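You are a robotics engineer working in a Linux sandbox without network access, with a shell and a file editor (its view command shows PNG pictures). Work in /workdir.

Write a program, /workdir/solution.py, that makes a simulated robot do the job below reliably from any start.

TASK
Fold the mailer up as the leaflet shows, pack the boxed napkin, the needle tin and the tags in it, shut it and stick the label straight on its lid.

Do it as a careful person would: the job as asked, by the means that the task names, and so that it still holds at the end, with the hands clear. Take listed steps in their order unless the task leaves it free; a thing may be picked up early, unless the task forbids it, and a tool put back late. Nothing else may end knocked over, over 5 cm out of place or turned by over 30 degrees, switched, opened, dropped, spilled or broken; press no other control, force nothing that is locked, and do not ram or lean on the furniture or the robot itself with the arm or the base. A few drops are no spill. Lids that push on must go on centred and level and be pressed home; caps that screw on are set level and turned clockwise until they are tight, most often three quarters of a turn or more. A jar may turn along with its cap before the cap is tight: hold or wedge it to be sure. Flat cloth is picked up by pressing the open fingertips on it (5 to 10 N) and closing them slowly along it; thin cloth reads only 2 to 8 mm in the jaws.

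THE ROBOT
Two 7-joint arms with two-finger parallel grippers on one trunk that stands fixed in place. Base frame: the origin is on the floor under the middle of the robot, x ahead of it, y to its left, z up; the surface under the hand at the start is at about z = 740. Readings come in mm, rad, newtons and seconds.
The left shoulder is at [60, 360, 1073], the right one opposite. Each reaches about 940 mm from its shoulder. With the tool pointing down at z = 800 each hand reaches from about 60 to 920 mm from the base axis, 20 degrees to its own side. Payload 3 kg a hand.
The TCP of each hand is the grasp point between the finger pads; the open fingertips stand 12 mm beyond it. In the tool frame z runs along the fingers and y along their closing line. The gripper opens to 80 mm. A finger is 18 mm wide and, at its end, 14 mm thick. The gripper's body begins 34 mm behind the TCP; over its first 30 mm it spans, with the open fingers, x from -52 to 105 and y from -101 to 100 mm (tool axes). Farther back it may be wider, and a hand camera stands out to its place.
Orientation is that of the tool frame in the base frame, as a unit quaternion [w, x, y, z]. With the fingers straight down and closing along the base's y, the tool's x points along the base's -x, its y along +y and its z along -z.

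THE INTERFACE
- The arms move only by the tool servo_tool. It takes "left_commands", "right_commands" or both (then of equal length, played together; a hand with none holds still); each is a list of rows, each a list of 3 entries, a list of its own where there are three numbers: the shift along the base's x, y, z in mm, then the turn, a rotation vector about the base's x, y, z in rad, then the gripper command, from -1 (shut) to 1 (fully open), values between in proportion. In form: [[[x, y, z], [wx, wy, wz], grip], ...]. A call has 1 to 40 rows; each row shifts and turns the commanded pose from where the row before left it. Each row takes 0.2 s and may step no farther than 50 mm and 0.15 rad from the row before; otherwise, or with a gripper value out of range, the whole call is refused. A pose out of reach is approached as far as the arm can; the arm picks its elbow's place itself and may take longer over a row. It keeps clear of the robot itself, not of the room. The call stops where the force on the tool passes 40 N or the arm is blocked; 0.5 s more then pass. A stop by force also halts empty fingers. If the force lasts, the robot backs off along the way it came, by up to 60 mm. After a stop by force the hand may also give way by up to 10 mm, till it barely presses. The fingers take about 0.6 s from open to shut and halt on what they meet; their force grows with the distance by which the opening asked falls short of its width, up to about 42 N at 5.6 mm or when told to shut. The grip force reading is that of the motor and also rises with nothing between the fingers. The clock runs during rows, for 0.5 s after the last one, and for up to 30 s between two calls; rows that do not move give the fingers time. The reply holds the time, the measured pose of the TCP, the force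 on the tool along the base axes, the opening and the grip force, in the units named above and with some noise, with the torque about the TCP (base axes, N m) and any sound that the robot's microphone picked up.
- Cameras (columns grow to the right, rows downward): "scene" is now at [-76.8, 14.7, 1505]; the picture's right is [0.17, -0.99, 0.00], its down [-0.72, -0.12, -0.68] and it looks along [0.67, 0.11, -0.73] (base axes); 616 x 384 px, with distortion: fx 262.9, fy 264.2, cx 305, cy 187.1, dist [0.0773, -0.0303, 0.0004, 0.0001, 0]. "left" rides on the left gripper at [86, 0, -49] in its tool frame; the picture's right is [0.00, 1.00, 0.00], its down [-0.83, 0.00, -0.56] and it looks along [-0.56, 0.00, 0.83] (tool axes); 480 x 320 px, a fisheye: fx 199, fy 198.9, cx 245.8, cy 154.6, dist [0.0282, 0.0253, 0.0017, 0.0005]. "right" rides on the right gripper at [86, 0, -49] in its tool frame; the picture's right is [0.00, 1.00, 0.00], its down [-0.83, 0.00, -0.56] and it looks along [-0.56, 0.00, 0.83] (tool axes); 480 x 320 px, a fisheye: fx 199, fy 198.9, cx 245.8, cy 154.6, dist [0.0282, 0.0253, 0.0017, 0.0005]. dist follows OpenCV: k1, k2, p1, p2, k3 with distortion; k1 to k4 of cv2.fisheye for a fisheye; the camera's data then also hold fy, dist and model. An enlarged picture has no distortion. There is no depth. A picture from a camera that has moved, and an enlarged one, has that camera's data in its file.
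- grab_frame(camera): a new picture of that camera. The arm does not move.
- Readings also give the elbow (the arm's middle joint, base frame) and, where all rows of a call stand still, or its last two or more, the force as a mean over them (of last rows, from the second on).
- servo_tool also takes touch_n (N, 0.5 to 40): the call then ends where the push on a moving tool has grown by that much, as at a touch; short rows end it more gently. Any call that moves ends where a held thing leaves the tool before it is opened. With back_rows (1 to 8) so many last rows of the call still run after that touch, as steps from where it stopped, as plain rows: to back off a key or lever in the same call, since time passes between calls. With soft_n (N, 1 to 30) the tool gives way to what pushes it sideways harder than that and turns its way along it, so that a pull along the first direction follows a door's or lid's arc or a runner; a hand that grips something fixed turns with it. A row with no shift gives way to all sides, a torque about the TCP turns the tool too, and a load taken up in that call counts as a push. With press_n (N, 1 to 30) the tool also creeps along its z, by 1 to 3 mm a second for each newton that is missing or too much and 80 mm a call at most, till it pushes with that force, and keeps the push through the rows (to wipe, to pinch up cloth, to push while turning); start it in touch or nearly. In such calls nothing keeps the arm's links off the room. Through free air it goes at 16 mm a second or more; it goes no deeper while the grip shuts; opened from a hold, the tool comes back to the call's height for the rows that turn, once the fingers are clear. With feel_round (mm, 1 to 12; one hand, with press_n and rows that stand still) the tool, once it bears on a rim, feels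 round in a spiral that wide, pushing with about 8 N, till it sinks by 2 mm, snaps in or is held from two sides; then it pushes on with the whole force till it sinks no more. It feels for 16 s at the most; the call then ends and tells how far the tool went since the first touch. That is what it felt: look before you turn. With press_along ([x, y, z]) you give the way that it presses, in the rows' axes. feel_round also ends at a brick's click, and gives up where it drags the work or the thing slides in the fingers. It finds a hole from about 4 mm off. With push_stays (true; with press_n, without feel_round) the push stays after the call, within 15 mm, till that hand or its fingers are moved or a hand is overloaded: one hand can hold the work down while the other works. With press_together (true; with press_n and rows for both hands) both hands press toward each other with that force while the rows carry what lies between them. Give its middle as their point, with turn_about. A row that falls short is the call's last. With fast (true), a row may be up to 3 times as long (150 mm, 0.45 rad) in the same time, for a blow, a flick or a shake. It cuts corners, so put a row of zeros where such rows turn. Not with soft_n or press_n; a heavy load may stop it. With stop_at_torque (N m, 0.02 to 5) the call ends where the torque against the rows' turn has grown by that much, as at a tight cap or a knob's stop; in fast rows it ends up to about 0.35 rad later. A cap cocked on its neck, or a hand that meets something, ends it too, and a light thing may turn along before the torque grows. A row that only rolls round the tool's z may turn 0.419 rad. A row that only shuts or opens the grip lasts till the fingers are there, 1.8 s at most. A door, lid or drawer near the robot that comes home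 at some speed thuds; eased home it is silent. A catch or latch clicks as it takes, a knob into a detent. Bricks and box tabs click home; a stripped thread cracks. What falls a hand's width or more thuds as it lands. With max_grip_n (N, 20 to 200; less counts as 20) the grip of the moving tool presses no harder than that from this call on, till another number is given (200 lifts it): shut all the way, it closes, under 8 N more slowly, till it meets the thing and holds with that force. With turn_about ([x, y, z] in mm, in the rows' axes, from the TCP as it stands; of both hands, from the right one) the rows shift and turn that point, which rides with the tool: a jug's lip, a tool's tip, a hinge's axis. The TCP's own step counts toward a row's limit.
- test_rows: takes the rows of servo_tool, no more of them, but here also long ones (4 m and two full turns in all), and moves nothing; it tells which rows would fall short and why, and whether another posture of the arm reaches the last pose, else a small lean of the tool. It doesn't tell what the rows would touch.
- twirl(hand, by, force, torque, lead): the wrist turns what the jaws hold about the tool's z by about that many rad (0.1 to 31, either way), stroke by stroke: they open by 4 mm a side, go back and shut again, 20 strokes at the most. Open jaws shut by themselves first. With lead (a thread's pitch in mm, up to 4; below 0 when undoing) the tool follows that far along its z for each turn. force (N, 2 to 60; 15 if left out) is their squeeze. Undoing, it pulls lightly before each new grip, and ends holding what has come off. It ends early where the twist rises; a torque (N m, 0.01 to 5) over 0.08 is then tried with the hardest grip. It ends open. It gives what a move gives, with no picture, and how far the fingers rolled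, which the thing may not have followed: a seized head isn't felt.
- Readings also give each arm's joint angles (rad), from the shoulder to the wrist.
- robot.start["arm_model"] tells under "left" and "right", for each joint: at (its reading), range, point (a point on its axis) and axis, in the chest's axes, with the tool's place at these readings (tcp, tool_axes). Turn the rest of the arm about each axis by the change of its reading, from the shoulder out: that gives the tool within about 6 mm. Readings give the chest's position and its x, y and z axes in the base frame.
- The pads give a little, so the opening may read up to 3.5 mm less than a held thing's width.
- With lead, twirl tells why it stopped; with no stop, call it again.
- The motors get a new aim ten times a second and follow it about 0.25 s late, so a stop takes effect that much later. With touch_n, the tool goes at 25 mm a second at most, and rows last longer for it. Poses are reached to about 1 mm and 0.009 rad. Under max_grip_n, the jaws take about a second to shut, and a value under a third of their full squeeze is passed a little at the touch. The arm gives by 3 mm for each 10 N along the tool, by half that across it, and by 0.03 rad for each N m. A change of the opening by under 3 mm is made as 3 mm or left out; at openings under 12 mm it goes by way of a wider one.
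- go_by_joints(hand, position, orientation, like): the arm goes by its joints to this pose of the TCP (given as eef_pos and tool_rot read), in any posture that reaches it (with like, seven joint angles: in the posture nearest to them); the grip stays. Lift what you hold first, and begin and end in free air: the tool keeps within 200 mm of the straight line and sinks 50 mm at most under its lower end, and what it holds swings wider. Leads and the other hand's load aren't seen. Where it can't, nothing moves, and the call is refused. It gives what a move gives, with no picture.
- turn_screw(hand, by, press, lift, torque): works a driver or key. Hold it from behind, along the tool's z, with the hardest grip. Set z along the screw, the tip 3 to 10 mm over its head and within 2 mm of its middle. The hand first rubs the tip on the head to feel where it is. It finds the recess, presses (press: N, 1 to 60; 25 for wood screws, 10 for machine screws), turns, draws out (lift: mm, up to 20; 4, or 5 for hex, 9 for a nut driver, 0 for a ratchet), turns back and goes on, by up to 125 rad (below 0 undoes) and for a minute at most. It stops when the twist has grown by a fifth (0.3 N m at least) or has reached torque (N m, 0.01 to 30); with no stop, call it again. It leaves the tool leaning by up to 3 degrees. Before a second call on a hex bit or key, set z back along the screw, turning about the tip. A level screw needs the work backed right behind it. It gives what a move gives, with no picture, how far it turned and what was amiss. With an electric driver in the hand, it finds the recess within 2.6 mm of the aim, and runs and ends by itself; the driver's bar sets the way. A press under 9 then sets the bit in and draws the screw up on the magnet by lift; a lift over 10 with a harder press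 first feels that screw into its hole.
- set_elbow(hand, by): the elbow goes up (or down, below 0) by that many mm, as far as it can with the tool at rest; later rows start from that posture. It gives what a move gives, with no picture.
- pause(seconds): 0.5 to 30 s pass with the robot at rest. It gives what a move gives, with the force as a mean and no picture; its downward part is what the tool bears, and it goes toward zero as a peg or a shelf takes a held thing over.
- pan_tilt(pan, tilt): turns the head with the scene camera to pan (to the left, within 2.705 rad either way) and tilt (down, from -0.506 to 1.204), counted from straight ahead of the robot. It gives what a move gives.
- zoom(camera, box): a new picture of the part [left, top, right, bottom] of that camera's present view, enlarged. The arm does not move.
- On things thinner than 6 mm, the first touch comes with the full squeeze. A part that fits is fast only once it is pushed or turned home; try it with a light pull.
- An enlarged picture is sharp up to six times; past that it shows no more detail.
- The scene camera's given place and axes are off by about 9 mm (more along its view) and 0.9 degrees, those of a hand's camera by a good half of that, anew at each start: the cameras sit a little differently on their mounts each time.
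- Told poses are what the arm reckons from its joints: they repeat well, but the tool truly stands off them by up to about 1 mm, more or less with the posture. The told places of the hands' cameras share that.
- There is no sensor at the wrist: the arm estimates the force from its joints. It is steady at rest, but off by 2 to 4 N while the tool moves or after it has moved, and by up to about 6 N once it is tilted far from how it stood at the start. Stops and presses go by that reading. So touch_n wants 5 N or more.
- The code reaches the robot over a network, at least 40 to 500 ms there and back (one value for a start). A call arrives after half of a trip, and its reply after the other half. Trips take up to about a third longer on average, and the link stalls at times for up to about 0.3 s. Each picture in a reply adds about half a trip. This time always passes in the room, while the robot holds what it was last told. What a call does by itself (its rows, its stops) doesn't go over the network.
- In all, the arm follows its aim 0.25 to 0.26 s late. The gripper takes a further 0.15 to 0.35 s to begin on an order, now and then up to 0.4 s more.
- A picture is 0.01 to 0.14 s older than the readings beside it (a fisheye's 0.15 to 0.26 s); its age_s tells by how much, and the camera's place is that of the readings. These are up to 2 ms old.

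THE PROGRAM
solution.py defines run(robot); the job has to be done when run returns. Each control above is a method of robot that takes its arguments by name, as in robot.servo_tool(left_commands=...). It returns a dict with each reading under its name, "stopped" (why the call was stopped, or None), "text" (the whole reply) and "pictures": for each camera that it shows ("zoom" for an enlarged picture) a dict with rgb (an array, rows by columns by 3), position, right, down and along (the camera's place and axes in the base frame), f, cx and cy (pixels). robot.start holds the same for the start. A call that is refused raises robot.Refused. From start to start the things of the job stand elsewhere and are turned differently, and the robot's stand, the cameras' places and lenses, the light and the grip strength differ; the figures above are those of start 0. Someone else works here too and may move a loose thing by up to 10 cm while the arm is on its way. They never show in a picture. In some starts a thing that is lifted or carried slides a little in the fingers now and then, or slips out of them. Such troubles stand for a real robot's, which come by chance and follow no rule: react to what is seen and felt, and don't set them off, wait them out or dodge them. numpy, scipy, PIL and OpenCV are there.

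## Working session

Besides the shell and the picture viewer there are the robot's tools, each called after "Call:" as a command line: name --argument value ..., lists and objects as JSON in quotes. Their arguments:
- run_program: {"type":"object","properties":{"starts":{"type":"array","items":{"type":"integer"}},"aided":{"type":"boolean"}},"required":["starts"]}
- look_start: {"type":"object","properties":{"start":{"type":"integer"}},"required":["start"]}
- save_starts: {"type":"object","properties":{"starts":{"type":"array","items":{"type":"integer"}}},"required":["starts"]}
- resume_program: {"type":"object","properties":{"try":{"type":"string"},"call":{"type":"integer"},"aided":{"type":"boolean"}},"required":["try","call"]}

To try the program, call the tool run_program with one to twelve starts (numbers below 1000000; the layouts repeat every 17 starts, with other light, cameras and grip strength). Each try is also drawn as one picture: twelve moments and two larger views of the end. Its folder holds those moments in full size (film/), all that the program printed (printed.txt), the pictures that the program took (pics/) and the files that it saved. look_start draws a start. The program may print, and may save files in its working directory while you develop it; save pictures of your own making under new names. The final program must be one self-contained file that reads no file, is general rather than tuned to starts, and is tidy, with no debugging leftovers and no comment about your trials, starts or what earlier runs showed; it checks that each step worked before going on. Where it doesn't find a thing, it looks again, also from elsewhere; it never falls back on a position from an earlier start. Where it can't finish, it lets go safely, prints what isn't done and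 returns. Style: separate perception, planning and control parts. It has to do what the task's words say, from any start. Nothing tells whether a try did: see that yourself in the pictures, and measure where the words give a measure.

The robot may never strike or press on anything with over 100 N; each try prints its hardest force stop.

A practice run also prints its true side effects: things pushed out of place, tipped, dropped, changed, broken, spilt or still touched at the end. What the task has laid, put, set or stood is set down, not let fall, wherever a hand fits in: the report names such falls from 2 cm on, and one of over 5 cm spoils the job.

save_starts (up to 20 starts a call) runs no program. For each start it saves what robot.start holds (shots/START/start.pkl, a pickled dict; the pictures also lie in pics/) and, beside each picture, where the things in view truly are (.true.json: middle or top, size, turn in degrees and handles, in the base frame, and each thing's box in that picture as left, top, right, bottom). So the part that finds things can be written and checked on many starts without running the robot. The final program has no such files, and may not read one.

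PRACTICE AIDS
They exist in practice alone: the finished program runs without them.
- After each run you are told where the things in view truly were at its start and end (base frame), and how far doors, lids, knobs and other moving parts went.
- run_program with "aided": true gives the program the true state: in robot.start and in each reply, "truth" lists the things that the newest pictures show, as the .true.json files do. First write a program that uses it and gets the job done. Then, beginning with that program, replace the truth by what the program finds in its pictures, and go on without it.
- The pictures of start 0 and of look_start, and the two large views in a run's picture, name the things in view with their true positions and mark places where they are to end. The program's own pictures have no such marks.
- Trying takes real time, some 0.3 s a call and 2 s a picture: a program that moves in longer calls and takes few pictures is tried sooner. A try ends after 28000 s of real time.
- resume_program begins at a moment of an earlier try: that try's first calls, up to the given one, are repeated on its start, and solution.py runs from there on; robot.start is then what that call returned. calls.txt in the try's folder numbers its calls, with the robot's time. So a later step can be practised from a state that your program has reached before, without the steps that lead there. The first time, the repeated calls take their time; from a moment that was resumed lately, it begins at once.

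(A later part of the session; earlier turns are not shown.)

```bash
cd /workdir && cat src/p7_job.py
```

```text
# =============================================================================
# Control: the job
# =============================================================================

TRAVEL_HEIGHT = 175.0
PARKED = {"left": touching((420, 560, 280), tool(-90)), "right": touching((440, -330, 280), tool(-90))}
NEARBY = grid(np.arange(-120, 121, 8), np.arange(-120, 121, 8), np.arange(-30, 31, 5))
FOLD_SPREAD, FOUND, CLEAR = 7.0, 0.3, 0.48


class Eyes:
    """Takes the pictures."""

    def __init__(self, motion):
        self.motion = motion
        pictures = motion.robot.start["pictures"]
        self.cameras = {name: Camera(pictures[name]) for name in ("scene", *HANDS)}
        self.scene = View(self.cameras["scene"], pictures["scene"])

    def views(self, *names):
        self.motion.pause(0.5)
        views = [View(self.cameras[name], self.motion.call("grab_frame", camera=name)["pictures"][name])
                 for name in names]
        if "scene" in names:
            self.scene = views[names.index("scene")]
        return views

    def enlarged(self, point, radius):
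        """A new picture of the scene round a point."""
        rows, columns = self.scene.shape
        half = radius * self.scene.scale(point) * np.array([1.3, 0.85])
        middle = self.scene.project(point)
        box = np.clip([middle - half, middle + half], 0, (columns, rows)).ravel()
        picture = self.motion.call("zoom", camera="scene", box=[int(v) for v in box])["pictures"]["zoom"]
        return View(self.cameras["scene"], picture, self.scene)


class Bench:
    """What is known of the table, and the ways of looking and moving that all the steps share."""

    def __init__(self, robot):
        self.motion = Motion(robot)
        self.eyes = Eyes(self.motion)
        self.mailer, self.folds, self.seen_folds = None, {}, {}
        self.things, self.planner, self.fixed = {}, None, set()
        self.source = None

    # --- travelling ---

    def hover(self, poses, frame=None):
        """Bring hands over their poses and a hand with none out of the way."""
        motion = self.motion
        motion.frame = frame or self.mailer
        motion.rise(HANDS, TRAVEL_HEIGHT)
        over = {hand: pose.raised(max(0, TRAVEL_HEIGHT - lowest(pose))) for hand, pose in poses.items()}
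        apart = {hand: motion.frame.axes.T @ (0, -80 * side, 0) for hand, side in SIDES.items()}
        ends = {hand: motion.frame.local(BASE.place(pose)) for hand, pose in PARKED.items()}
        ends.update({hand: pose.shifted(*apart[hand] * (len(over) - 1)) for hand, pose in over.items()})
        if np.linalg.norm(motion.aim("left").position - motion.aim("right").position) < 330:
            motion.go({hand: motion.aim(hand).shifted(*apart[hand]) for hand in HANDS})
        gaps = {hand: np.linalg.norm(ends[hand].position - motion.aim(OTHER[hand]).position) for hand in HANDS}
        for hand in sorted(HANDS, key=gaps.get, reverse=True):
            if np.abs(ends[hand].position - motion.aim(hand).position).max() > 1 or not np.allclose(
                    ends[hand].axes, motion.aim(hand).axes, atol=0.01):
                motion.swing(hand, ends[hand])
        if over:
            motion.go(over)

    def approach(self, poses, gap):
        """Bring hands to a gap above their poses on the mailer, looking twice on the way."""
        for _ in range(3):
            self.hover(poses)
            if self.see(*poses) > 25:
                continue
            self.motion.go({hand: pose.raised(gap + 25) for hand, pose in poses.items()}, step=25)
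            if self.see(*poses, known=300) < 12:
                self.motion.go({hand: pose.raised(gap) for hand, pose in poses.items()}, step=12)
                return
        raise Trouble("the mailer does not stay where it was seen")

    # --- looking ---

    def _overview(self):
        """A view of the table that shows the blank and the order board, and their places in it."""
        self.hover({}, BASE)
        for head in (None, (0.0, 0.85), (0.3, 0.75)):
            if head:
                self.motion.call("pan_tilt", pan=head[0], tilt=head[1])
            scene, = self.eyes.views("scene")
            blank, board = find_blank(scene), find_board(scene)
            if blank and board:
                return scene, blank, board
        raise Trouble("the blank or the order board is not in sight")

    def survey(self):
        """Find the blank, calibrate the cameras on it and map the table."""
        scene, blank, board = self._overview()
        middle = blank.to_base((0, 50, 0))
        views = [self.eyes.enlarged(middle, 300)]
        stations = [("left", spin, middle[:2] + shift, height) for spin, shift, height in (
            (-170, (-20, 120), 250), (-90, (-90, 0), 200), (-10, (-40, -70), 230))]
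        stations += [("right", spin, np.minimum(middle[:2] + shift, (600, 150)), height) for spin, shift, height in (
            (0, (-30, -180), 240), (-90, (-110, -110), 200))]
        stations.append(("right", -150, np.minimum(board.frame.origin[:2] + (0, 110), (640, 50)), 260))
        for hand, spin, place, height in stations:
            self.hover({hand: touching((*place, height), tool(spin), 80)}, BASE)
            views += self.eyes.views(hand)
        rough = fit_mailer(views[1:4], blank, {}, reaches=(60, 40, 25))
        seen = fit_mailer(views, rough.frame, {}, calibrate=self.eyes.cameras.values(),
                          reaches=(55, 25, 14, 8, 5, 3, 3))
        board = find_board(scene)
        if seen.support < 500 or seen.misfit > 0.05 or board is None:
            raise Trouble("the views of the blank do not agree")
        self.mailer = seen.frame
        self.planner = Planner(self.motion.arms, Room(scene, [scene, *views], seen.frame, board), self.things)
        label = Block(board.frame.moved(0, 50), LABEL_WIDTH, LABEL_LENGTH, FEEDER_TOP, FEEDER_TOP)
        self.things.update({"board": board, "label": label, "feeder": feeder_under(label)})
        close = [self.eyes.enlarged(board.frame.origin, 230), views[-1]]
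        for name, size in ITEMS.items():
            anywhere = Block(board.frame.moved(0, -80), *size, BOARD_TOP, BOARD_TOP + ITEM_HEIGHT)
            self.things[name] = find_block(close, name, anywhere, span=150, turns=90)[0]

    def _loose(self):
        return {name: FOLD_SPREAD for name, angle in self.folds.items() if angle and name not in self.fixed}

    def see(self, *hands, known=0):
        """Look at the mailer, with more cameras and a wider search if need be. Gives how far off it was.

        Unless it has moved, its earlier place counts like so many known points of its outline.
        """
        views = self.eyes.views(*hands)
        seen = fit_mailer(views, self.mailer, self.folds, self._loose())
        if not seen.trusted or seen.support < 200 and seen.frame.offset(self.mailer) > 12:
            views = views + [self.eyes.enlarged(self.mailer.to_base((0, 40, 30)), 330)]
            seen = fit_mailer(views, self.mailer, self.folds, self._loose())
        if not seen.trusted:
            seen = fit_mailer(views, search_mailer(views, self.folds, self.mailer + NEARBY), self.folds, self._loose())
        if not seen.trusted:
            seen = fit_mailer(views[-1:], seen.frame, self.folds, self._loose())
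            if not seen.trusted or seen.support < 70:
                raise Trouble("the mailer does not look as it should")
        offset = seen.frame.offset(self.mailer)
        self.mailer = self.motion.frame = seen.frame.toward(self.mailer, (offset < 12) * known / (known + seen.support))
        self.seen_folds = seen.folds
        return offset

    def look_out(self, point, spin=-90.0, height=250.0):
        """The right hand's view of a spot from above."""
        shoulder = self.motion.arms["right"].shoulder[:2]
        way = point[:2] - (rz(spin) @ (0, 60, 0))[:2] - shoulder
        place = shoulder + unit(way) * np.clip(np.linalg.norm(way), 380, 690)
        self.hover({"right": touching((place[0], max(place[1], -430), height), tool(spin), 80)}, BASE)
        return self.eyes.views("right")

    def _spot(self, views, name, span):
        """Note where a thing shows outside the mailer: at its old place, or clearly better somewhere else."""
        ignored = panels(self.mailer, self.folds, 10)
        near = find_block(views, name, self.things[name], ignored=ignored)
        block = find_block(views, name, self.things[name], span, 90 if name in ITEMS else 45, ignored)[0]
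        far = find_block(views, name, resting(block, self.things["board"]) if name in ITEMS else block, ignored=ignored)
        if far[1] > max(CLEAR, near[1] + 0.15) or near[1] > FOUND:
            self.things[name] = (far if far[1] > max(CLEAR, near[1] + 0.15) else near)[0]
            return True
        return False

    def search(self, name):
        """Look for a thing, from more than one side if need be, and with it for the items round it."""
        for spin, span in ((-90, 130), (-150, 130), (-30, 320)):
            views = self.look_out(self.things[name].frame.origin, spin)
            if self._spot(views, name, span):
                for other in ITEMS.keys() & self.things.keys() - {name}:
                    self._spot(views, other, 110)
                return True
        return False

    def find_label(self):
        if not self.search("label"):
            raise Trouble("the label cannot be found")
        label = self.things["label"]
        self.things["feeder"] = feeder_under(label)
        self.things["board"] = self.things["board"]._replace(frame=label.frame.moved(0, -50))

    def still_there(self, name, refine=True):
        """Look at a thing with the right hand, and note its exact place if it has not moved."""
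        thing = self.things[name]
        block, score = find_block(self.eyes.views("right"), name, thing)
        along, across, _ = np.abs(thing.frame.to_local(block.frame.origin)) - 3 * refine
        if score > FOUND and refine:
            self.things[name], self.motion.frame = block, block.frame
        return score > FOUND and along < 4 + thing.length / 15 and across < 11

    def likeliest(self, views, stages):
        """Which of the stages, each a set of folds, fits the views best."""
        return int(np.argmax([agreement(views, self.mailer, {**self.folds, **stage}) for stage in stages]))

    def confirm(self, *parts):
        """Check that each part of the card looks most like the first of its stages, the folded one."""
        self.motion.rise(HANDS, TRAVEL_HEIGHT)
        views = self.eyes.views(*HANDS)
        for part in parts:
            if self.likeliest(views, part):
                raise Trouble(f"the {next(iter(part[0]))} is not folded")

    def reassess(self, *parts):
        """After a mishap, find the mailer again, and the stages that its parts are at."""
        self.hover({})
        views = [self.eyes.enlarged(self.mailer.to_base((0, 40, 30)), 330)]
        self.hover({"left": touching((-90, 30, 260), tool(-90))})
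        views += self.eyes.views("left")
        for _ in range(2):
            self.mailer = search_mailer(views, self.folds, self.mailer + NEARBY)
            self.mailer = fit_mailer(views, self.mailer, self.folds).frame
            for part in parts:
                self.folds.update(part[self.likeliest(views, part)])

    # --- touching and sliding ---

    def touch_table(self, poses):
        """Ease fingertips from above onto the table. Gives each hand's height at which they just clear it."""
        motion = self.motion
        motion.go({hand: pose.raised(3) for hand, pose in poses.items()}, step=4)
        motion.go({hand: pose.raised(-2.2) for hand, pose in poses.items()}, step=1.5)

        def heights():
            return {hand: motion.where(hand, (0, 0, 0))[2] - pose.position[2] for hand, pose in poses.items()}

        floors = {hand: np.clip(height, -0.8, 2.5) for hand, height in heights().items()}
        motion.go({hand: [pose.raised(floors[hand] + gap) for gap in (1.5, 1)] for hand, pose in poses.items()},
                  step=1.5)
        return {hand: 2 * floors[hand] + 1.7 - height for hand, height in heights().items()}

    def bear_down(self, hand, pose, against=(0, 0, 0), force=20.0):
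        """Press from just above a pose, braced in a direction. The arm's give has to be offset toward its shoulder."""
        motion = self.motion
        shoulder = unit(motion.frame.to_local(motion.arms[hand].shoulder) * (1, 1, 0))
        down = np.array([0, 0, -1.0]) + 0.33 * shoulder + 0.28 * np.array(against)
        motion.go({hand: pose.raised(3)}, step=4)
        idle = motion.force(hand)[2]
        motion.go({hand: [pose, pose.shifted(*6 * down)]}, step=1.5)
        more = np.clip((force - (motion.force(hand)[2] - idle)) / 2.6, 0, 7)
        if more > 1:
            motion.go({hand: pose.shifted(*(6 + more) * down)}, step=1.5)

    def pinch(self, hand):
        self.motion.grip(hand, 0)
        if self.motion.width(hand) < 0.8:
            raise Trouble("the fingers missed the card")

    def let_go(self, hand, width=40.0):
        self.motion.grip(hand, width)
        self.motion.go({hand: self.motion.aim(hand).drawn_back(45)}, step=20)

    def withdraw(self):
        """Let go of the card and lift the hands clear. A thing that is being carried stays in the hand."""
        motion = self.motion
        motion.go({hand: motion.aim(hand).shifted(*motion.lag(hand)) for hand in HANDS}, step=3, slack=np.inf)
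        for hand in HANDS:
            if lowest(motion.aim(hand)) < 140 and not (hand == "right" and self.source):
                width = motion.width(hand)
                squeezing = motion.aim(hand).width < width - 0.8
                self.let_go(hand, max(width + 16 * squeezing, 28 * (width > 0.8)))
        motion.rise(HANDS, TRAVEL_HEIGHT, step=12)

    def pick(self):
        """Note where the right hand has taken a thing."""
        self.source = self.motion.aims["right"], self.motion.joints("right")

    def put_back(self):
        """Set what the right hand carries down where it was taken."""
        motion, (pose, joints) = self.motion, self.source
        motion.frame, self.source = BASE, None
        motion.swing("right", BASE.local(pose).raised(150), joints)
        motion.go({"right": BASE.local(pose).raised(2)}, step=8)
        self.let_go("right", motion.width("right") + 14)

    def slide(self, hands, goal, step=15.0):
        """Move the mailer with the hands that have it."""
        motion, start = self.motion, self.mailer
        way = [start.toward(goal, share) for share in np.linspace(0, 1, 8)[1:]]
        motion.go({hand: [start.local(frame.place(motion.aim(hand))) for frame in way] for hand in hands},
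                  step=step, turn_step=0.06, pinching=hands[0] if len(hands) == 1 else None)
        self.mailer = motion.frame = goal

    def take_hold(self, hand, pose):
        self.approach({hand: pose}, 45)
        self.motion.go({hand: pose}, step=15)
        self.pinch(hand)

    def bring(self, task):
        """Slide the mailer to where the task is best done."""
        goal = self.planner.placement(task, self.folds, self.mailer)
        if goal is self.mailer:
            return
        if handles(self.folds):
            hand, pose = self.planner.carrier(self.mailer, goal, handles(self.folds))
            self.take_hold(hand, pose)
            self.slide([hand], goal)
            self.let_go(hand, pose.width)
        else:
            poses = self.planner.cage(self.mailer, goal)
            self.approach(poses, 10)
            heights = self.touch_table(poses)
            self.motion.go({hand: pose.raised(heights[hand] + 0.4) for hand, pose in poses.items()}, step=1)
            self.slide(HANDS, goal, step=8)
            self.motion.rise(HANDS, TRAVEL_HEIGHT)
            self.see(*HANDS)
            if self.mailer.offset(goal) > 25:
                raise Trouble("the blank did not follow the hands")


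class Folding:
    """Folds the blank into an open box."""

    WORK = Frame(500, 210, -90)

    def __init__(self, bench):
        self.bench, self.motion, self.folds = bench, bench.motion, bench.folds
        self.done = set()

    def _feel_edge(self, hand, flap):
        """Set the fingertips on the table and against a flat flap's edge. Gives their height and the flap as felt."""
        motion = self.motion
        height = self.bench.touch_table({hand: flap.at_edge(0, -8, 0)})[hand]
        motion.go({hand: flap.at_edge(0, -3.5, height)}, step=1.5)
        for push in (3, 5, 7, 9):
            motion.go({hand: flap.at_edge(0, push, height)}, step=1)
            lag = motion.lag(hand) @ flap.outward
            if lag > 2.5:
                break
        return height, flap.shifted(np.clip(push - lag - 0.3, -4, 6))

    def _lift(self, crease):
        """Raise a flat flap by friction on its edge, in two strokes, and get the fingers behind it."""
        motion, hand = self.motion, crease.hand
        for push in (5.3, 6.5, 7.5):
            height, flap = self._feel_edge(hand, crease.flap)
            for top in (28, 50):
                motion.go({hand: flap.at_edge(0, push, height)}, step=1)
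                motion.go({hand: flap.stroke(top, push, height)}, step=8)
                motion.go({hand: [flap.off_edge(angle) for angle in np.linspace(top, 6, 4)]}, step=15)
                if top < 50:
                    motion.go({hand: [flap.at_edge(0, -8, height), flap.at_edge(0, -3.5, height)]}, step=2)
            motion.go({hand: crease._replace(flap=flap).sweep()}, step=8)
            if self.bench.likeliest(self.bench.eyes.views(hand), stages(crease.panel, 0, 75)):
                return
            motion.go({hand: [flap.off_edge(angle) for angle in (75, 55, 35, 15)] + [flap.at_edge(0, -9, 10)]}, step=12)
            self.bench.see(*HANDS)
        raise Trouble(f"the {crease.panel} would not lift")

    def _fold_over(self, crease):
        self._lift(crease)
        self.motion.go({crease.hand: crease.over()}, step=8)
        self.folds[crease.panel] = crease.rest

    def _begin(self, crease, task):
        self.bench.bring(task)
        self.bench.approach(crease.ready(), 10)
        self.bench.bear_down(OTHER[crease.hand], crease.hold, crease.flap.outward)
        self._fold_over(crease)

    def _single(self, panel, task, seconds):
        crease = CREASES[panel]
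        self._begin(crease, task)
        self.motion.pause(seconds)
        self.motion.go({crease.hand: crease.release()}, step=10)

    def left_inner_wall(self):
        self._single("left inner", crease_task(self.WORK, "left inner", "right inner"), 5)

    def right_inner_wall(self):
        self._single("right inner", crease_task(self.WORK, "left inner", "right inner"), 5)

    def wings(self):
        motion, right, left = self.motion, CREASES["right wing"], CREASES["left wing"]
        self._begin(right, crease_task(self.WORK, "right wing", "left wing"))
        motion.go({"right": right.pressed(5, 8)}, step=2)
        self.folds["right wing"] = 175
        motion.go({"left": [motion.aim("left").raised(15), left.flap.at_edge(0, -8, 60), left.flap.at_edge(0, -9, 12)]})
        self.bench.see("left", known=150)
        self._fold_over(left)
        motion.pause(12)
        motion.go({"left": left.release(), "right": right.release()}, step=10)
        self.folds["right wing"] = right.rest

    def tuck_flap(self):
        self._single("tuck", crease_task(Frame(490, 210, -35), "tuck"), 8)

    def _take_wing(self):
        """The left hand pinches its wing. Gives the angles that the back wall, the lid and the hand are at."""
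        bench, motion = self.bench, self.motion
        start = self.folds.get("back", 0), self.folds.get("lid", 0), 0
        motion.rise(["left"], 120)
        motion.swing("left", on_wing(*start, -72, 125))
        motion.go({"left": on_wing(*start, -72, 85, 50)})
        bench.see("left", known=150)
        start = bench.seen_folds.get("back", 0), bench.seen_folds.get("lid", 0), 0
        motion.go({"left": on_wing(*start, -72, 32, 50)}, step=20)
        motion.go({"left": on_wing(*start, -74, 22, 50)}, step=1)
        bench.pinch("left")
        return start

    def _pin_front(self):
        self.motion.go({"right": CREASES["front"].pressed(4, 6).shifted(y=-4)}, step=2)
        self.folds["front"] = 154

    def front_and_back(self):
        """The right hand folds the front wall and pins it while the left one folds back wall and lid into a Z."""
        motion, front = self.motion, CREASES["front"]
        if self.folds.get("front", 0) < 60:
            self._begin(front, back_task())
            self._pin_front()
            start = self._take_wing()
        else:
            self.bench.bring(back_task())
            self.bench.approach({"right": front.flap.on_face(55, 48, front.leans[0])}, 0)
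            start = self._take_wing()
            motion.go({"right": front.over()}, step=8)
            self._pin_front()
        motion.go({"left": wing_path(start, *Z_CREASING, Z_HALF)}, step=4, turn_step=0.05, pinching="left")
        motion.go({"right": front.release()}, step=6)
        motion.go({"right": [FRONT_STOP.pose(-14, 11, 30), FRONT_STOP.pose(-2.5, 11, 30)]}, step=3)
        motion.go({"left": wing_path(Z_HALF, *Z_FOLDING)}, step=4, turn_step=0.05, slack=20, pinching="left")
        folded = on_wing(*Z_FOLDING[-1])
        for further in (6, 11, 15, 19):
            if motion.force("left")[1] < 18:
                motion.go({"left": folded.shifted(y=-further)}, step=1.5, slack=25)
        motion.pause(12)
        motion.go({"left": folded}, step=3, slack=25)
        motion.go({"left": wing_path(*Z_RETURN)}, step=6, turn_step=0.05)
        self.bench.let_go("left")
        motion.go({"right": FRONT_STOP.pose(-20, 12, 30)})
        self.folds.update({"front": 90, "back": 85, "lid": -88, "left wing": 90})
        self.folds.update({f"{hand} {end} ear": -20 for hand in HANDS for end in ("front", "back")})

    def _ears(self, hand):
        """One hand folds both ears of its side while the other holds the far inner wall."""
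        bench, motion, holder = self.bench, self.motion, OTHER[hand]
        ears = [ear for ear in (Ear(hand, "back"), Ear(hand, "front"))
                if ear.panel not in self.done or self.folds[ear.panel] < 0]
        if not ears:
            return
        goal = bench.planner.placement(ears_task(hand), self.folds, bench.mailer)
        bench.take_hold(holder, on_inner_wall(holder, width=50))
        bench.slide([holder], goal)
        motion.go({holder: [on_inner_wall(holder, lean) for lean in (6, 12)]}, step=3, turn_step=0.07)
        motion.swing(hand, ears[0].ready().raised(120))
        motion.go({hand: ears[0].ready().raised(100)})
        bench.see(hand)
        for ear in ears:
            if self.folds[ear.wall] > 86:
                motion.go({hand: ear.leaning_out()}, step=10)
            motion.go({hand: ear.ready().raised(110)})
            motion.go({hand: ear.ready()}, step=20)
            motion.go({hand: ear.close_in()}, step=5)
            motion.go({hand: ear.quarter()}, turn_step=0.1)
            motion.go({hand: ear.over()}, step=4, slack=8)
            motion.pause(6)
            motion.go({hand: ear.release()}, step=10)
            motion.rise([hand], 150)
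            self.folds.update({ear.panel: 92, ear.wall: ear.wall_rest})
            self.done.add(ear.panel)
        motion.go({holder: on_inner_wall(holder)}, step=3, turn_step=0.07)
        bench.let_go(holder)

    def right_ears(self):
        self._ears("right")

    def left_ears(self):
        self._ears("left")

    def _draw_back_wall(self, hand, back, lid):
        """Draw the back wall upright by a wing, so that its ears lie under the wall tops."""
        motion = self.motion
        grip = wing_grip(hand, back, lid)
        motion.go({hand: [grip.raised(75), grip]}, step=20)
        self.bench.pinch(hand)
        upright = motion.aim(hand).shifted(y=-65 * cos(back), z=2)
        motion.go({hand: [upright.shifted(y=-3), upright.shifted(y=2)]}, step=2)

    def _raise_wall(self, hand, side):
        """Crease the outer wall by its inner wall, and let it spring back half way."""
        motion = self.motion
        motion.go({hand: [side.lift(0, 0, 50).raised(110), side.lift(0, 0, 50)]}, step=20)
        self.bench.pinch(hand)
        motion.go({hand: side.raising()[:4]}, step=5, turn_step=0.07, slack=9, pinching=hand)
        motion.go({hand: side.raising()[4:]}, step=5, turn_step=0.07, pinching=hand)
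        self.folds.update({hand + " outer": 48, hand + " inner": 15})
        motion.pause(8)
        motion.go({hand: [side.lift(72, -15), side.lift(54, 0)]}, step=5, turn_step=0.06)
        motion.go({hand: [side.lift(54, 0, width) for width in (20, 40, 40, 40)] + [side.lift(54, 0, 40, 85)]}, step=15)

    def _roll_in(self, hand, side):
        """Bring the inner wall down over the ears, with a finger on either side of the double wall."""
        motion = self.motion
        if self.folds[hand + " outer"] > 80:
            motion.go({hand: [side.straddling()[0].raised(60), *side.straddling()]}, step=6)
        elif self.folds[hand + " inner"] > 40:
            motion.go({hand: side.regaining()}, step=6)
        else:
            motion.go({hand: side.behind()}, step=20)
            motion.go({hand: side.rolling()}, step=6)
            motion.go({hand: side.straddling()}, step=4)
        self.folds.update({hand + " outer": 51, hand + " top": 40, hand + " inner": 62})
        motion.go({hand: side.squeezing()})

    def _press_tab(self, hand, side):
        """Squeeze the inner wall flat on the ears, rocking its tab over the slot, and press it down with the palm."""
        motion = self.motion
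        for lean in (-2, -5, -1, -6):
            motion.go({hand: side.palm(75, lean, 0)}, step=1, turn_step=0.02)
            motion.grip(hand, 4)
            if motion.width(hand) < 11.5:
                break
        motion.grip(hand, 8)
        for height in (70, 67, 64, 61, 58, 56, 54, 52):
            if np.linalg.norm(motion.force(hand)) < 31:
                motion.go({hand: side.palm(height, -3, 8)}, step=1, slack=22)
        motion.pause(3)
        motion.go({hand: side.palm(70, -2, 8)}, step=2)

    def _change_hold(self, hand, side):
        """The other hand goes over from the front wall to the back one."""
        motion, holder = self.motion, OTHER[hand]
        self.bench.let_go(holder)
        motion.go({holder: [motion.aim(holder).shifted(x=-40 * side.side, z=60),
                            touching((-135 * side.side, 60, 160), tool(), 50)]}, step=25)
        motion.grip(hand, 15)
        self._draw_back_wall(holder, 80, -88)

    def _lock(self, hand, side):
        """Press the tab till it clicks.

        The wall's top catches on an end wall that leans in, and on the ear of one that leans far out.
        So before each press the other hand eases its end wall along y, or changes its hold.
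        """
        motion, holder, clicks = self.motion, OTHER[hand], self.motion.clicks
        for ease in (-2.5, -2.5, 3.5) if "back" in self.bench.fixed else (-2.5, None, 3.5, -5):
            if ease:
                motion.go({holder: motion.aim(holder).shifted(y=ease)}, step=1)
            else:
                self._change_hold(hand, side)
            self._press_tab(hand, side)
            if motion.clicks > clicks:
                return

    def _side(self, hand):
        """One hand locks its wall while the other holds the front wall."""
        bench, motion, side, holder = self.bench, self.motion, Side(hand), OTHER[hand]
        clicks, stood = motion.clicks, self.folds.get(hand + " outer", 0) > 80
        bench.bring(side_task(hand))
        bench.approach({hand: side.lift(0, 0, 50).raised(60), holder: side.front_hold(80, 50).drawn_back(60)}, 0)
        motion.go({holder: side.front_hold(80, 50)}, step=20)
        motion.go({holder: [side.front_hold(*way) for way in ((83, 30), (86, 20), (88, 10), (91, 0))]}, step=2)
        bench.pinch(holder)
        motion.go({holder: side.front_hold().raised(-3)}, step=2)
        self.folds["front"] = 90
        if self.folds["back"] < 80:
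            self._draw_back_wall(hand, bench.seen_folds["back"], bench.seen_folds["lid"])
            motion.go({hand: motion.aim(hand).shifted(y=4)}, step=2)
            bench.let_go(hand)
            motion.rise([hand], 140)
            self.folds["back"] = 84
        if self.folds.get(hand + " outer", 0) < 25:
            self._raise_wall(hand, side)
        self._roll_in(hand, side)
        self._lock(hand, side)
        motion.go({hand: [side.palm(72, 0, 26)] * 3 + [side.palm(150, 0, 26).shifted(x=3 * side.side)]}, step=15)
        bench.let_go(holder)
        if motion.clicks == clicks and not stood:
            raise Trouble("the tab has not clicked")
        bench.confirm(stages(hand + " outer", 89.5, 51))
        locked = ["front", "back", *(f"{hand} {part}" for part in ("outer", "top", "inner", "front ear", "back ear"))]
        self.folds.update(dict.fromkeys(locked, 89.5))
        bench.fixed.update(locked)

    def left_side(self):
        self._side("left")

    def right_side(self):
        self._side("right")
```

```bash
cd /workdir && cat src/p6_control.py dev.py build.sh; ls runs | tail -12
```

```text
# =============================================================================
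# Control: moving the hands
# =============================================================================


class Motion:
    """Moves the hands through poses given in a work frame."""

    def __init__(self, robot):
        self.robot, self.state, self.frame = robot, robot.start, BASE
        self.arms = {hand: Arm(robot.start, hand) for hand in HANDS}
        self.aims = {hand: self.measured(hand).opened(min(80.0, self.width(hand))) for hand in HANDS}
        self.clicks = 0

    def call(self, control, **arguments):
        try:
            reply = getattr(self.robot, control)(**arguments)
        except self.robot.Refused as refusal:
            raise Trouble(f"{control} was refused: {refusal}") from None
        if "left_eef_pos" in reply:
            self.state = reply
        self.clicks += len(re.findall(r"heard:.*click", reply["text"]))
        return reply

    def measured(self, hand):
        w, x, y, z = self.state[hand + "_tool_rot"]
        return Pose(np.array(self.state[hand + "_eef_pos"], float), Rotation.from_quat([x, y, z, w]).as_matrix())

    def width(self, hand):
        return self.state[hand + "_grip_width"]

    def joints(self, hand):
        return np.array(self.state[hand + "_joint angles"])

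    def force(self, hand):
        return np.array(self.state[hand + "_ft_force"]) @ self.frame.axes

    def aim(self, hand):
        return self.frame.local(self.aims[hand])

    def lag(self, hand):
        """How far the hand is pushed off its aim."""
        return (self.measured(hand).position - self.aims[hand].position) @ self.frame.axes

    def where(self, hand, part=TIP):
        pose = self.frame.local(self.measured(hand))
        return pose.position + pose.axes @ part

    def pause(self, seconds):
        self.call("pause", seconds=seconds)

    def _restart(self, hands=HANDS):
        """After a stop, the rows go on from where the hands are."""
        for hand in hands:
            self.aims[hand] = self.measured(hand).opened(self.aims[hand].width)

    def _rows(self, goals, step, turn_step):
        """A pose for each row and hand, with the hands passing their goals in step."""
        rows = {hand: [self.aims[hand]] for hand in goals}
        for index in range(max(map(len, goals.values()))):
            legs = {}
            for hand, poses in goals.items():
                start, end = rows[hand][-1], poses[min(index, len(poses) - 1)]
                legs[hand] = (start, end.position - start.position,
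                              Rotation.from_matrix(end.axes @ start.axes.T).as_rotvec(),
                              0.0 if end.width is None else end.width - start.width)
            count = 1 + int(max(max(np.linalg.norm(shift) / step, np.linalg.norm(twist) / turn_step)
                                for _, shift, twist, _ in legs.values()) - 1e-6)
            for hand, (start, shift, twist, opening) in legs.items():
                rows[hand] += [Pose(start.position + share * shift, turn(np.degrees(twist), share) @ start.axes,
                                    start.width + share * opening) for share in np.arange(1, count + 1) / count]
        return {hand: poses[1:] for hand, poses in rows.items()}

    def _play(self, rows, **options):
        commands = {}
        for hand, poses in rows.items():
            commands[hand + "_commands"] = [
                [(end.position - start.position).tolist(),
                 Rotation.from_matrix(end.axes @ start.axes.T).as_rotvec().tolist(),
                 float(np.clip(end.width / 40 - 1, -1, 1))] for start, end in zip([self.aims[hand]] + poses, poses)]
        reply = self.call("servo_tool", **commands, **options)
        self.aims.update({hand: poses[-1] for hand, poses in rows.items()})
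        if reply["stopped"]:
            self._restart()
        return reply

    def go(self, moves, step=40.0, turn_step=0.14, slack=16.0, pinching=None):
        """Move each hand through its pose or poses, at up to step mm a row. A brief jolt is passed slowly.

        The move ends if the pinching hand loses its card.
        """
        rows = self._rows({hand: [self.frame.place(pose) for pose in (poses if isinstance(poses, list) else [poses])]
                           for hand, poses in moves.items()}, step, turn_step)
        done, retries = 0, 2
        while done < min(map(len, rows.values())):
            before = dict(self.aims)
            reply = self._play({hand: poses[done:done + 40] for hand, poses in rows.items()})
            if "out of reach" in reply["text"]:
                self._restart(moves)
                raise Trouble("a pose was out of reach")
            if not reply["stopped"]:
                done += 40
                continue
            if pinching and self.width(pinching) < 0.8:
                raise Trouble("the fingers lost the card")
            row = re.search(r"stopped in row (\d+)", reply["text"])
            done += max(0, int(row[1]) - 2) if row else 0
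            before.update({hand: poses[done] for hand, poses in rows.items()})
            for hand in rows:
                self.aims[hand] = self.aims[hand].opened(before[hand].width)
            if not (retries and row) or "blocked" in reply["stopped"] or not self._creep(before, moves):
                raise Trouble(f"a move was stopped: {reply['stopped']}")
            retries -= 1
        if any(np.linalg.norm(self.lag(hand)) > slack for hand in moves):
            raise Trouble("a hand was held back")

    def _creep(self, poses, moving):
        """After a stop, ease the hands back to their poses, a holding hand first."""
        for hand in sorted(HANDS, key=lambda hand: hand in moving):
            if np.linalg.norm(poses[hand].position - self.aims[hand].position) < 25:
                if self._play({hand: self._rows({hand: [poses[hand]]}, 1.2, 0.14)[hand][:40]})["stopped"]:
                    return False
        return True

    def grip(self, hand, width):
        """Open or shut the fingers where they are, and wait for them."""
        self.go({hand: [self.aim(hand).opened(width)] * 4}, slack=np.inf)

    def rise(self, hands, height, step=25.0):
        """Lift the hands straight up until no part of them is lower than the height."""
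        lifts = {hand: height - lowest(self.aim(hand)) for hand in hands}
        moves = {hand: [self.aim(hand).raised(min(lift, 15)), self.aim(hand).raised(lift)]
                 for hand, lift in lifts.items() if lift > 2}
        if moves:
            self.go(moves, step=step)

    def swing(self, hand, pose, posture=None, splits=3):
        """Go to a pose in free air by the joints, in parts if there is no direct way."""
        arm, goal = self.arms[hand], self.frame.place(pose)
        x, y, z, w = Rotation.from_matrix(goal.axes).as_quat()
        like = arm.posture(goal) if posture is None else posture
        try:
            reply = self.call("go_by_joints", hand=hand, position=goal.position.tolist(), orientation=[w, x, y, z],
                              like=like.tolist())
        except Trouble:
            if not splits:
                raise
            middle = (like + self.joints(hand)) / 2
            halfway = arm.forward(middle)[0]
            sag = ((self.aims[hand].position + goal.position) / 2 - halfway.position)[2]
            self.swing(hand, self.frame.local(halfway.raised(max(0, sag + 20))), middle, splits - 1)
            self.swing(hand, pose, like, splits - 1)
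            return
        self.aims[hand] = goal.opened(self.aims[hand].width)
        if reply["stopped"]:
            self._restart()
            raise Trouble(f"a swing was stopped: {reply['stopped']}")
import pickle, os, sys, traceback, json, time
np.set_printoptions(precision=1, suppress=True, linewidth=200)
CFG=json.load(open('/workdir/cfg.json'))
NAMES={'front':'mailer front wall','back':'mailer back wall','lid':'mailer lid','tuck':'mailer tuck flap'}
for s_ in HANDS:
    for a_,b_ in (('outer','outer wall'),('top','wall top'),('inner','inner wall'),('front ear','front ear'),('back ear','back ear'),('wing','lid wing')): NAMES[f'{s_} {a_}']=f'mailer {s_} {b_}'
SHORT=lambda n:''.join(w[0] for w in n.split()) if ' ' in n else n[0].upper()
T={}; FRESH=set(); LOG=open('log.txt','w'); PICS=[]
def log(*a): print(*a,file=LOG,flush=True)
def both(*a): print(*a,flush=True); log(*a)
def I(v): return '('+','.join('%d'%round(x) for x in v)+')'
def caller():
    for f in traceback.extract_stack()[::-1][2:]:
        if f.filename.endswith('solution.py') and f.name not in('go','grip','_play','call','_creep','rise','views','pause','<listcomp>','swing'): return f'{f.name}:{f.lineno}'
    return 'exp'
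def angles(all_=False): return ' '.join(f"{SHORT(k)}{T[n]['now']:.{int(k in('front','back') and 86<T[n]['now']<93)}f}" for k,n in NAMES.items() if n in T and (all_ or not B or len(B[0].fixed)<12 or k in('lid','tuck','left wing','right wing')) and (all_ or n in FRESH) and abs(T[n]['now'])>1.5)
_call=Motion.call
def call(self,control,**kw):
    r=_call(self,control,**kw)
    if 'pictures' in r and r['pictures']: PICS.append((control,kw,r['pictures'],r.get('truth'),r.get('time')))
    if r.get('truth') is not None: FRESH.clear()
    for t in r.get('truth') or []: T[t['name']]=t; FRESH.add(t['name'])
    if control=='go_by_joints': log('  swing',caller(),kw['hand'][0],'t%.0f'%r['time'],I(kw['position']),np.array(r[kw['hand']+'_joint angles']))
    if control not in('grab_frame','zoom'):
        extra=[l[:150] for l in r['text'].split('\n') if not l.startswith(('time','left_','right_','chest','head pan','left joints allow','right joints allow','stops so far'))]
        if extra: log('   !',caller(),extra)
        if r['stopped']: log('   STOP',caller(),r['stopped'][:70])
    return r
Motion.call=call
_go=Motion.go
def go(self,moves,*a,**k):
    try: return _go(self,moves,*a,**k)
    finally: log(f"  {caller():22s} t{self.state['time']:.0f}",*[f"{h[0]} at{I(self.where(h))} lag{I((self.measured(h).position-self.aims[h].position)@self.frame.axes)} F{I(self.force(h))} w{self.width(h):.0f}" for h in moves],'|',angles()+(things(B[0]) if B else ''))
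B=[]
Motion.go=go
_fit=fit_mailer
def fit_mailer(views,frame,folds,loose=None,**k):
    s=_fit(views,frame,folds,loose,**k); e=''
    if 'mailer' in T: m=T['mailer']; e='err%s yaw%.1f'%(s.frame.to_local(m['centre'])[:2],wrap(m['yaw']-s.frame.yaw))+('' if 'mailer' in FRESH else '(old)')
    log('  SEE',caller(),len(views),I(s.frame),'sup',s.support,'mis %.2f'%s.misfit,e,' '.join(f"{SHORT(n)}{s.folds[n]:.0f}/{T[NAMES[n]]['now']:.0f}" for n in loose or {} if NAMES[n] in FRESH))
    return s
_fb=find_block
def find_block(views,name,block,*a,**k):
    t0=time.time(); b,sc=_fb(views,name,block,*a,**k); e=''
    if name in T: m=T[name]; e='err%s yaw%.1f z%.0f'%(b.frame.to_local(m['centre'])[:2],wrap(m['yaw']-b.frame.yaw,180),m['centre'][2]-740)+('' if name in FRESH else '(old)')
    log('  FIND',caller(),name,I(b.frame),'score %.2f'%sc,e,'%.1fs'%(time.time()-t0)); return b,sc
def things(b):
    out=''
    for n in (*ITEMS,'label'):
        if n in T and b.mailer:
            m=T[n]; p=b.mailer.to_local(m['centre'])
            if np.hypot(*p[:2])<160: out+=f" {n[-6:]}{I(p)}y{wrap(m['yaw']-T['mailer']['yaw'],180):.1f}"+(f"t{m['tilt']:.0f}" if m.get('tilt',0)>2 else '')
    return out
def key(st): return '/workdir/state/n_%.1f_%.0f_%.0f.pkl'%(st['time'],*[np.sum(st[h+'_eef_pos'])/3 for h in HANDS])
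SAVED=('mailer','folds','seen_folds','things')
def save(b,name):
    b.motion.pause(0.5); room=b.planner.room.__dict__
    plain=lambda v:('B',tuple(v.frame),*v[1:]) if isinstance(v,Block) else ('F',*v) if isinstance(v,Frame) else {k:plain(x) for k,x in v.items()} if isinstance(v,dict) else v
    pickle.dump((name,{k:plain(v) for k,v in b.__dict__.items() if k not in('motion','eyes','planner','source')},room,{k:(c.gains,c.errors) for k,c in b.eyes.cameras.items()},b.eyes.scene.picture,{h:tuple(p) for h,p in b.motion.aims.items()},T),open(key(b.motion.state),'wb'))
def nearest(st):
    import glob
    me=np.array([st['time'],*[np.sum(st[h+'_eef_pos'])/3 for h in HANDS]])
    def d(f): return np.abs((np.array([float(v) for v in os.path.basename(f)[2:-4].split('_')[:3]])-me)*(0.15,1,1)).sum()
    f=min(glob.glob('/workdir/state/n_*.pkl'),key=d); log('state',f,d(f)); return f
def load(robot):
    name,d,room,cams,scene,aims,t=pickle.load(open(nearest(robot.start),'rb')); T.update(t)
    rich=lambda v:Block(Frame(*v[1]),*v[2:]) if isinstance(v,tuple) and v[:1]==('B',) else Frame(*v[1:]) if isinstance(v,tuple) and v[:1]==('F',) else {k:rich(x) for k,x in v.items()} if isinstance(v,dict) else v
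    robot.start['pictures']={k:scene for k in cams}; robot.start.setdefault('arm_model',pickle.load(open('/workdir/shots/0/start.pkl','rb'))['arm_model'])
    b=Bench(robot); b.__dict__.update({k:rich(v) for k,v in d.items()}); R=Room.__new__(Room); R.__dict__.update(room); b.planner=Planner(b.motion.arms,R,b.things)
    if name=='right_side' and not b.fixed:
        L=['front','back']+[f'{h} {p}' for h in HANDS for p in ('outer','top','inner','front ear','back ear')]; b.folds.update(dict.fromkeys(L,89.5)); b.fixed.update(L)
    for k,c in b.eyes.cameras.items(): c.gains,c.errors=cams[k]
    b.eyes.scene=View(b.eyes.cameras['scene'],scene); b.motion.aims={h:Pose(*p) for h,p in aims.items()}; b.motion.frame=b.mailer
    return b,name
_T=Trouble.__init__
def tinit(self,*a):
    _T(self,*a); log('  TROUBLE',a,[f'{f.name}:{f.lineno}' for f in traceback.extract_stack()[:-1] if f.filename.endswith('solution.py')][-6:],angles(True))
Trouble.__init__=tinit
_lk=Bench.likeliest
def lk(self,views,st):
    r=_lk(self,views,st); sc=[int(agreement(views,self.mailer,{**self.folds,**a})) for a in st]
    log('  LIKE',caller(),*st[0],list(st[r].values()),'true',*['%.0f'%T.get(NAMES[p],{}).get('now',-999) for p in st[0]],{'/'.join(map(str,a.values())):v-max(sc) for a,v in zip(st,sc)}); return r
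Bench.likeliest=lk
def run(robot):
    b,done=load(robot) if robot.start['time']>0 else (Bench(robot),None)
    if CFG.get('exp') and robot.start['time']>0:
        B.append(b); b.motion.aims={h:b.motion.measured(h).opened(b.motion.width(h)) for h in HANDS}; b.motion.call('zoom',camera='scene',box=[150,100,450,300])
        m=T['mailer']; b.mailer=b.motion.frame=Frame(*m['centre'][:2],m['yaw'])
        try: exec(open('/workdir/'+CFG['exp']).read(),{**globals(),'b':b,'motion':b.motion,'bench':b})
        except Trouble as e: both('trouble',e)
        b.eyes.enlarged(b.mailer.to_base((0,40,30)),200); both('end',angles(True),things(b)); return
    B.append(b); S=steps(b); names=[s.action.__name__ for s in S]; t0=time.time(); line=[]
    try:
        for step in S[names.index(done)+1 if done else 0:]:
            n=step.action.__name__; log('==== begin',n)
            if not perform(b,step,CFG.get('attempts',4)): both('FAILED',n); break
            save(b,n); log('==',n,'t%.1f'%b.motion.state['time'],'r%.0f'%(time.time()-t0),I(b.mailer),angles(),things(b))
            if n==CFG.get('stop'): break
        if n!=CFG.get('stop'): leave(b)
    finally:
        if b.mailer: b.eyes.enlarged(b.mailer.to_base((0,40,30)),200); both('end r%.0f'%(time.time()-t0),angles(True),things(b))
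        pickle.dump((PICS,{k:(c.gains,c.errors) for k,c in b.eyes.cameras.items()}),open('pics.pkl','wb'))
#!/bin/sh
# build.sh [dev]: concatenate the parts into solution.py
cd /workdir; cat src/p[0-9]*.py > prog.py; cp prog.py solution.py
[ "$1" = dev ] && cat >> solution.py <<'X'


exec(compile(open('/workdir/dev.py').read(), '/workdir/dev.py', 'exec'))
X
python3 -m py_compile solution.py
100_start25
101_start25
102_start25
103_start25
104_start25
105_start25
106_start18
106_start20
106_start21
106_start25
106_start26
106_start31
```

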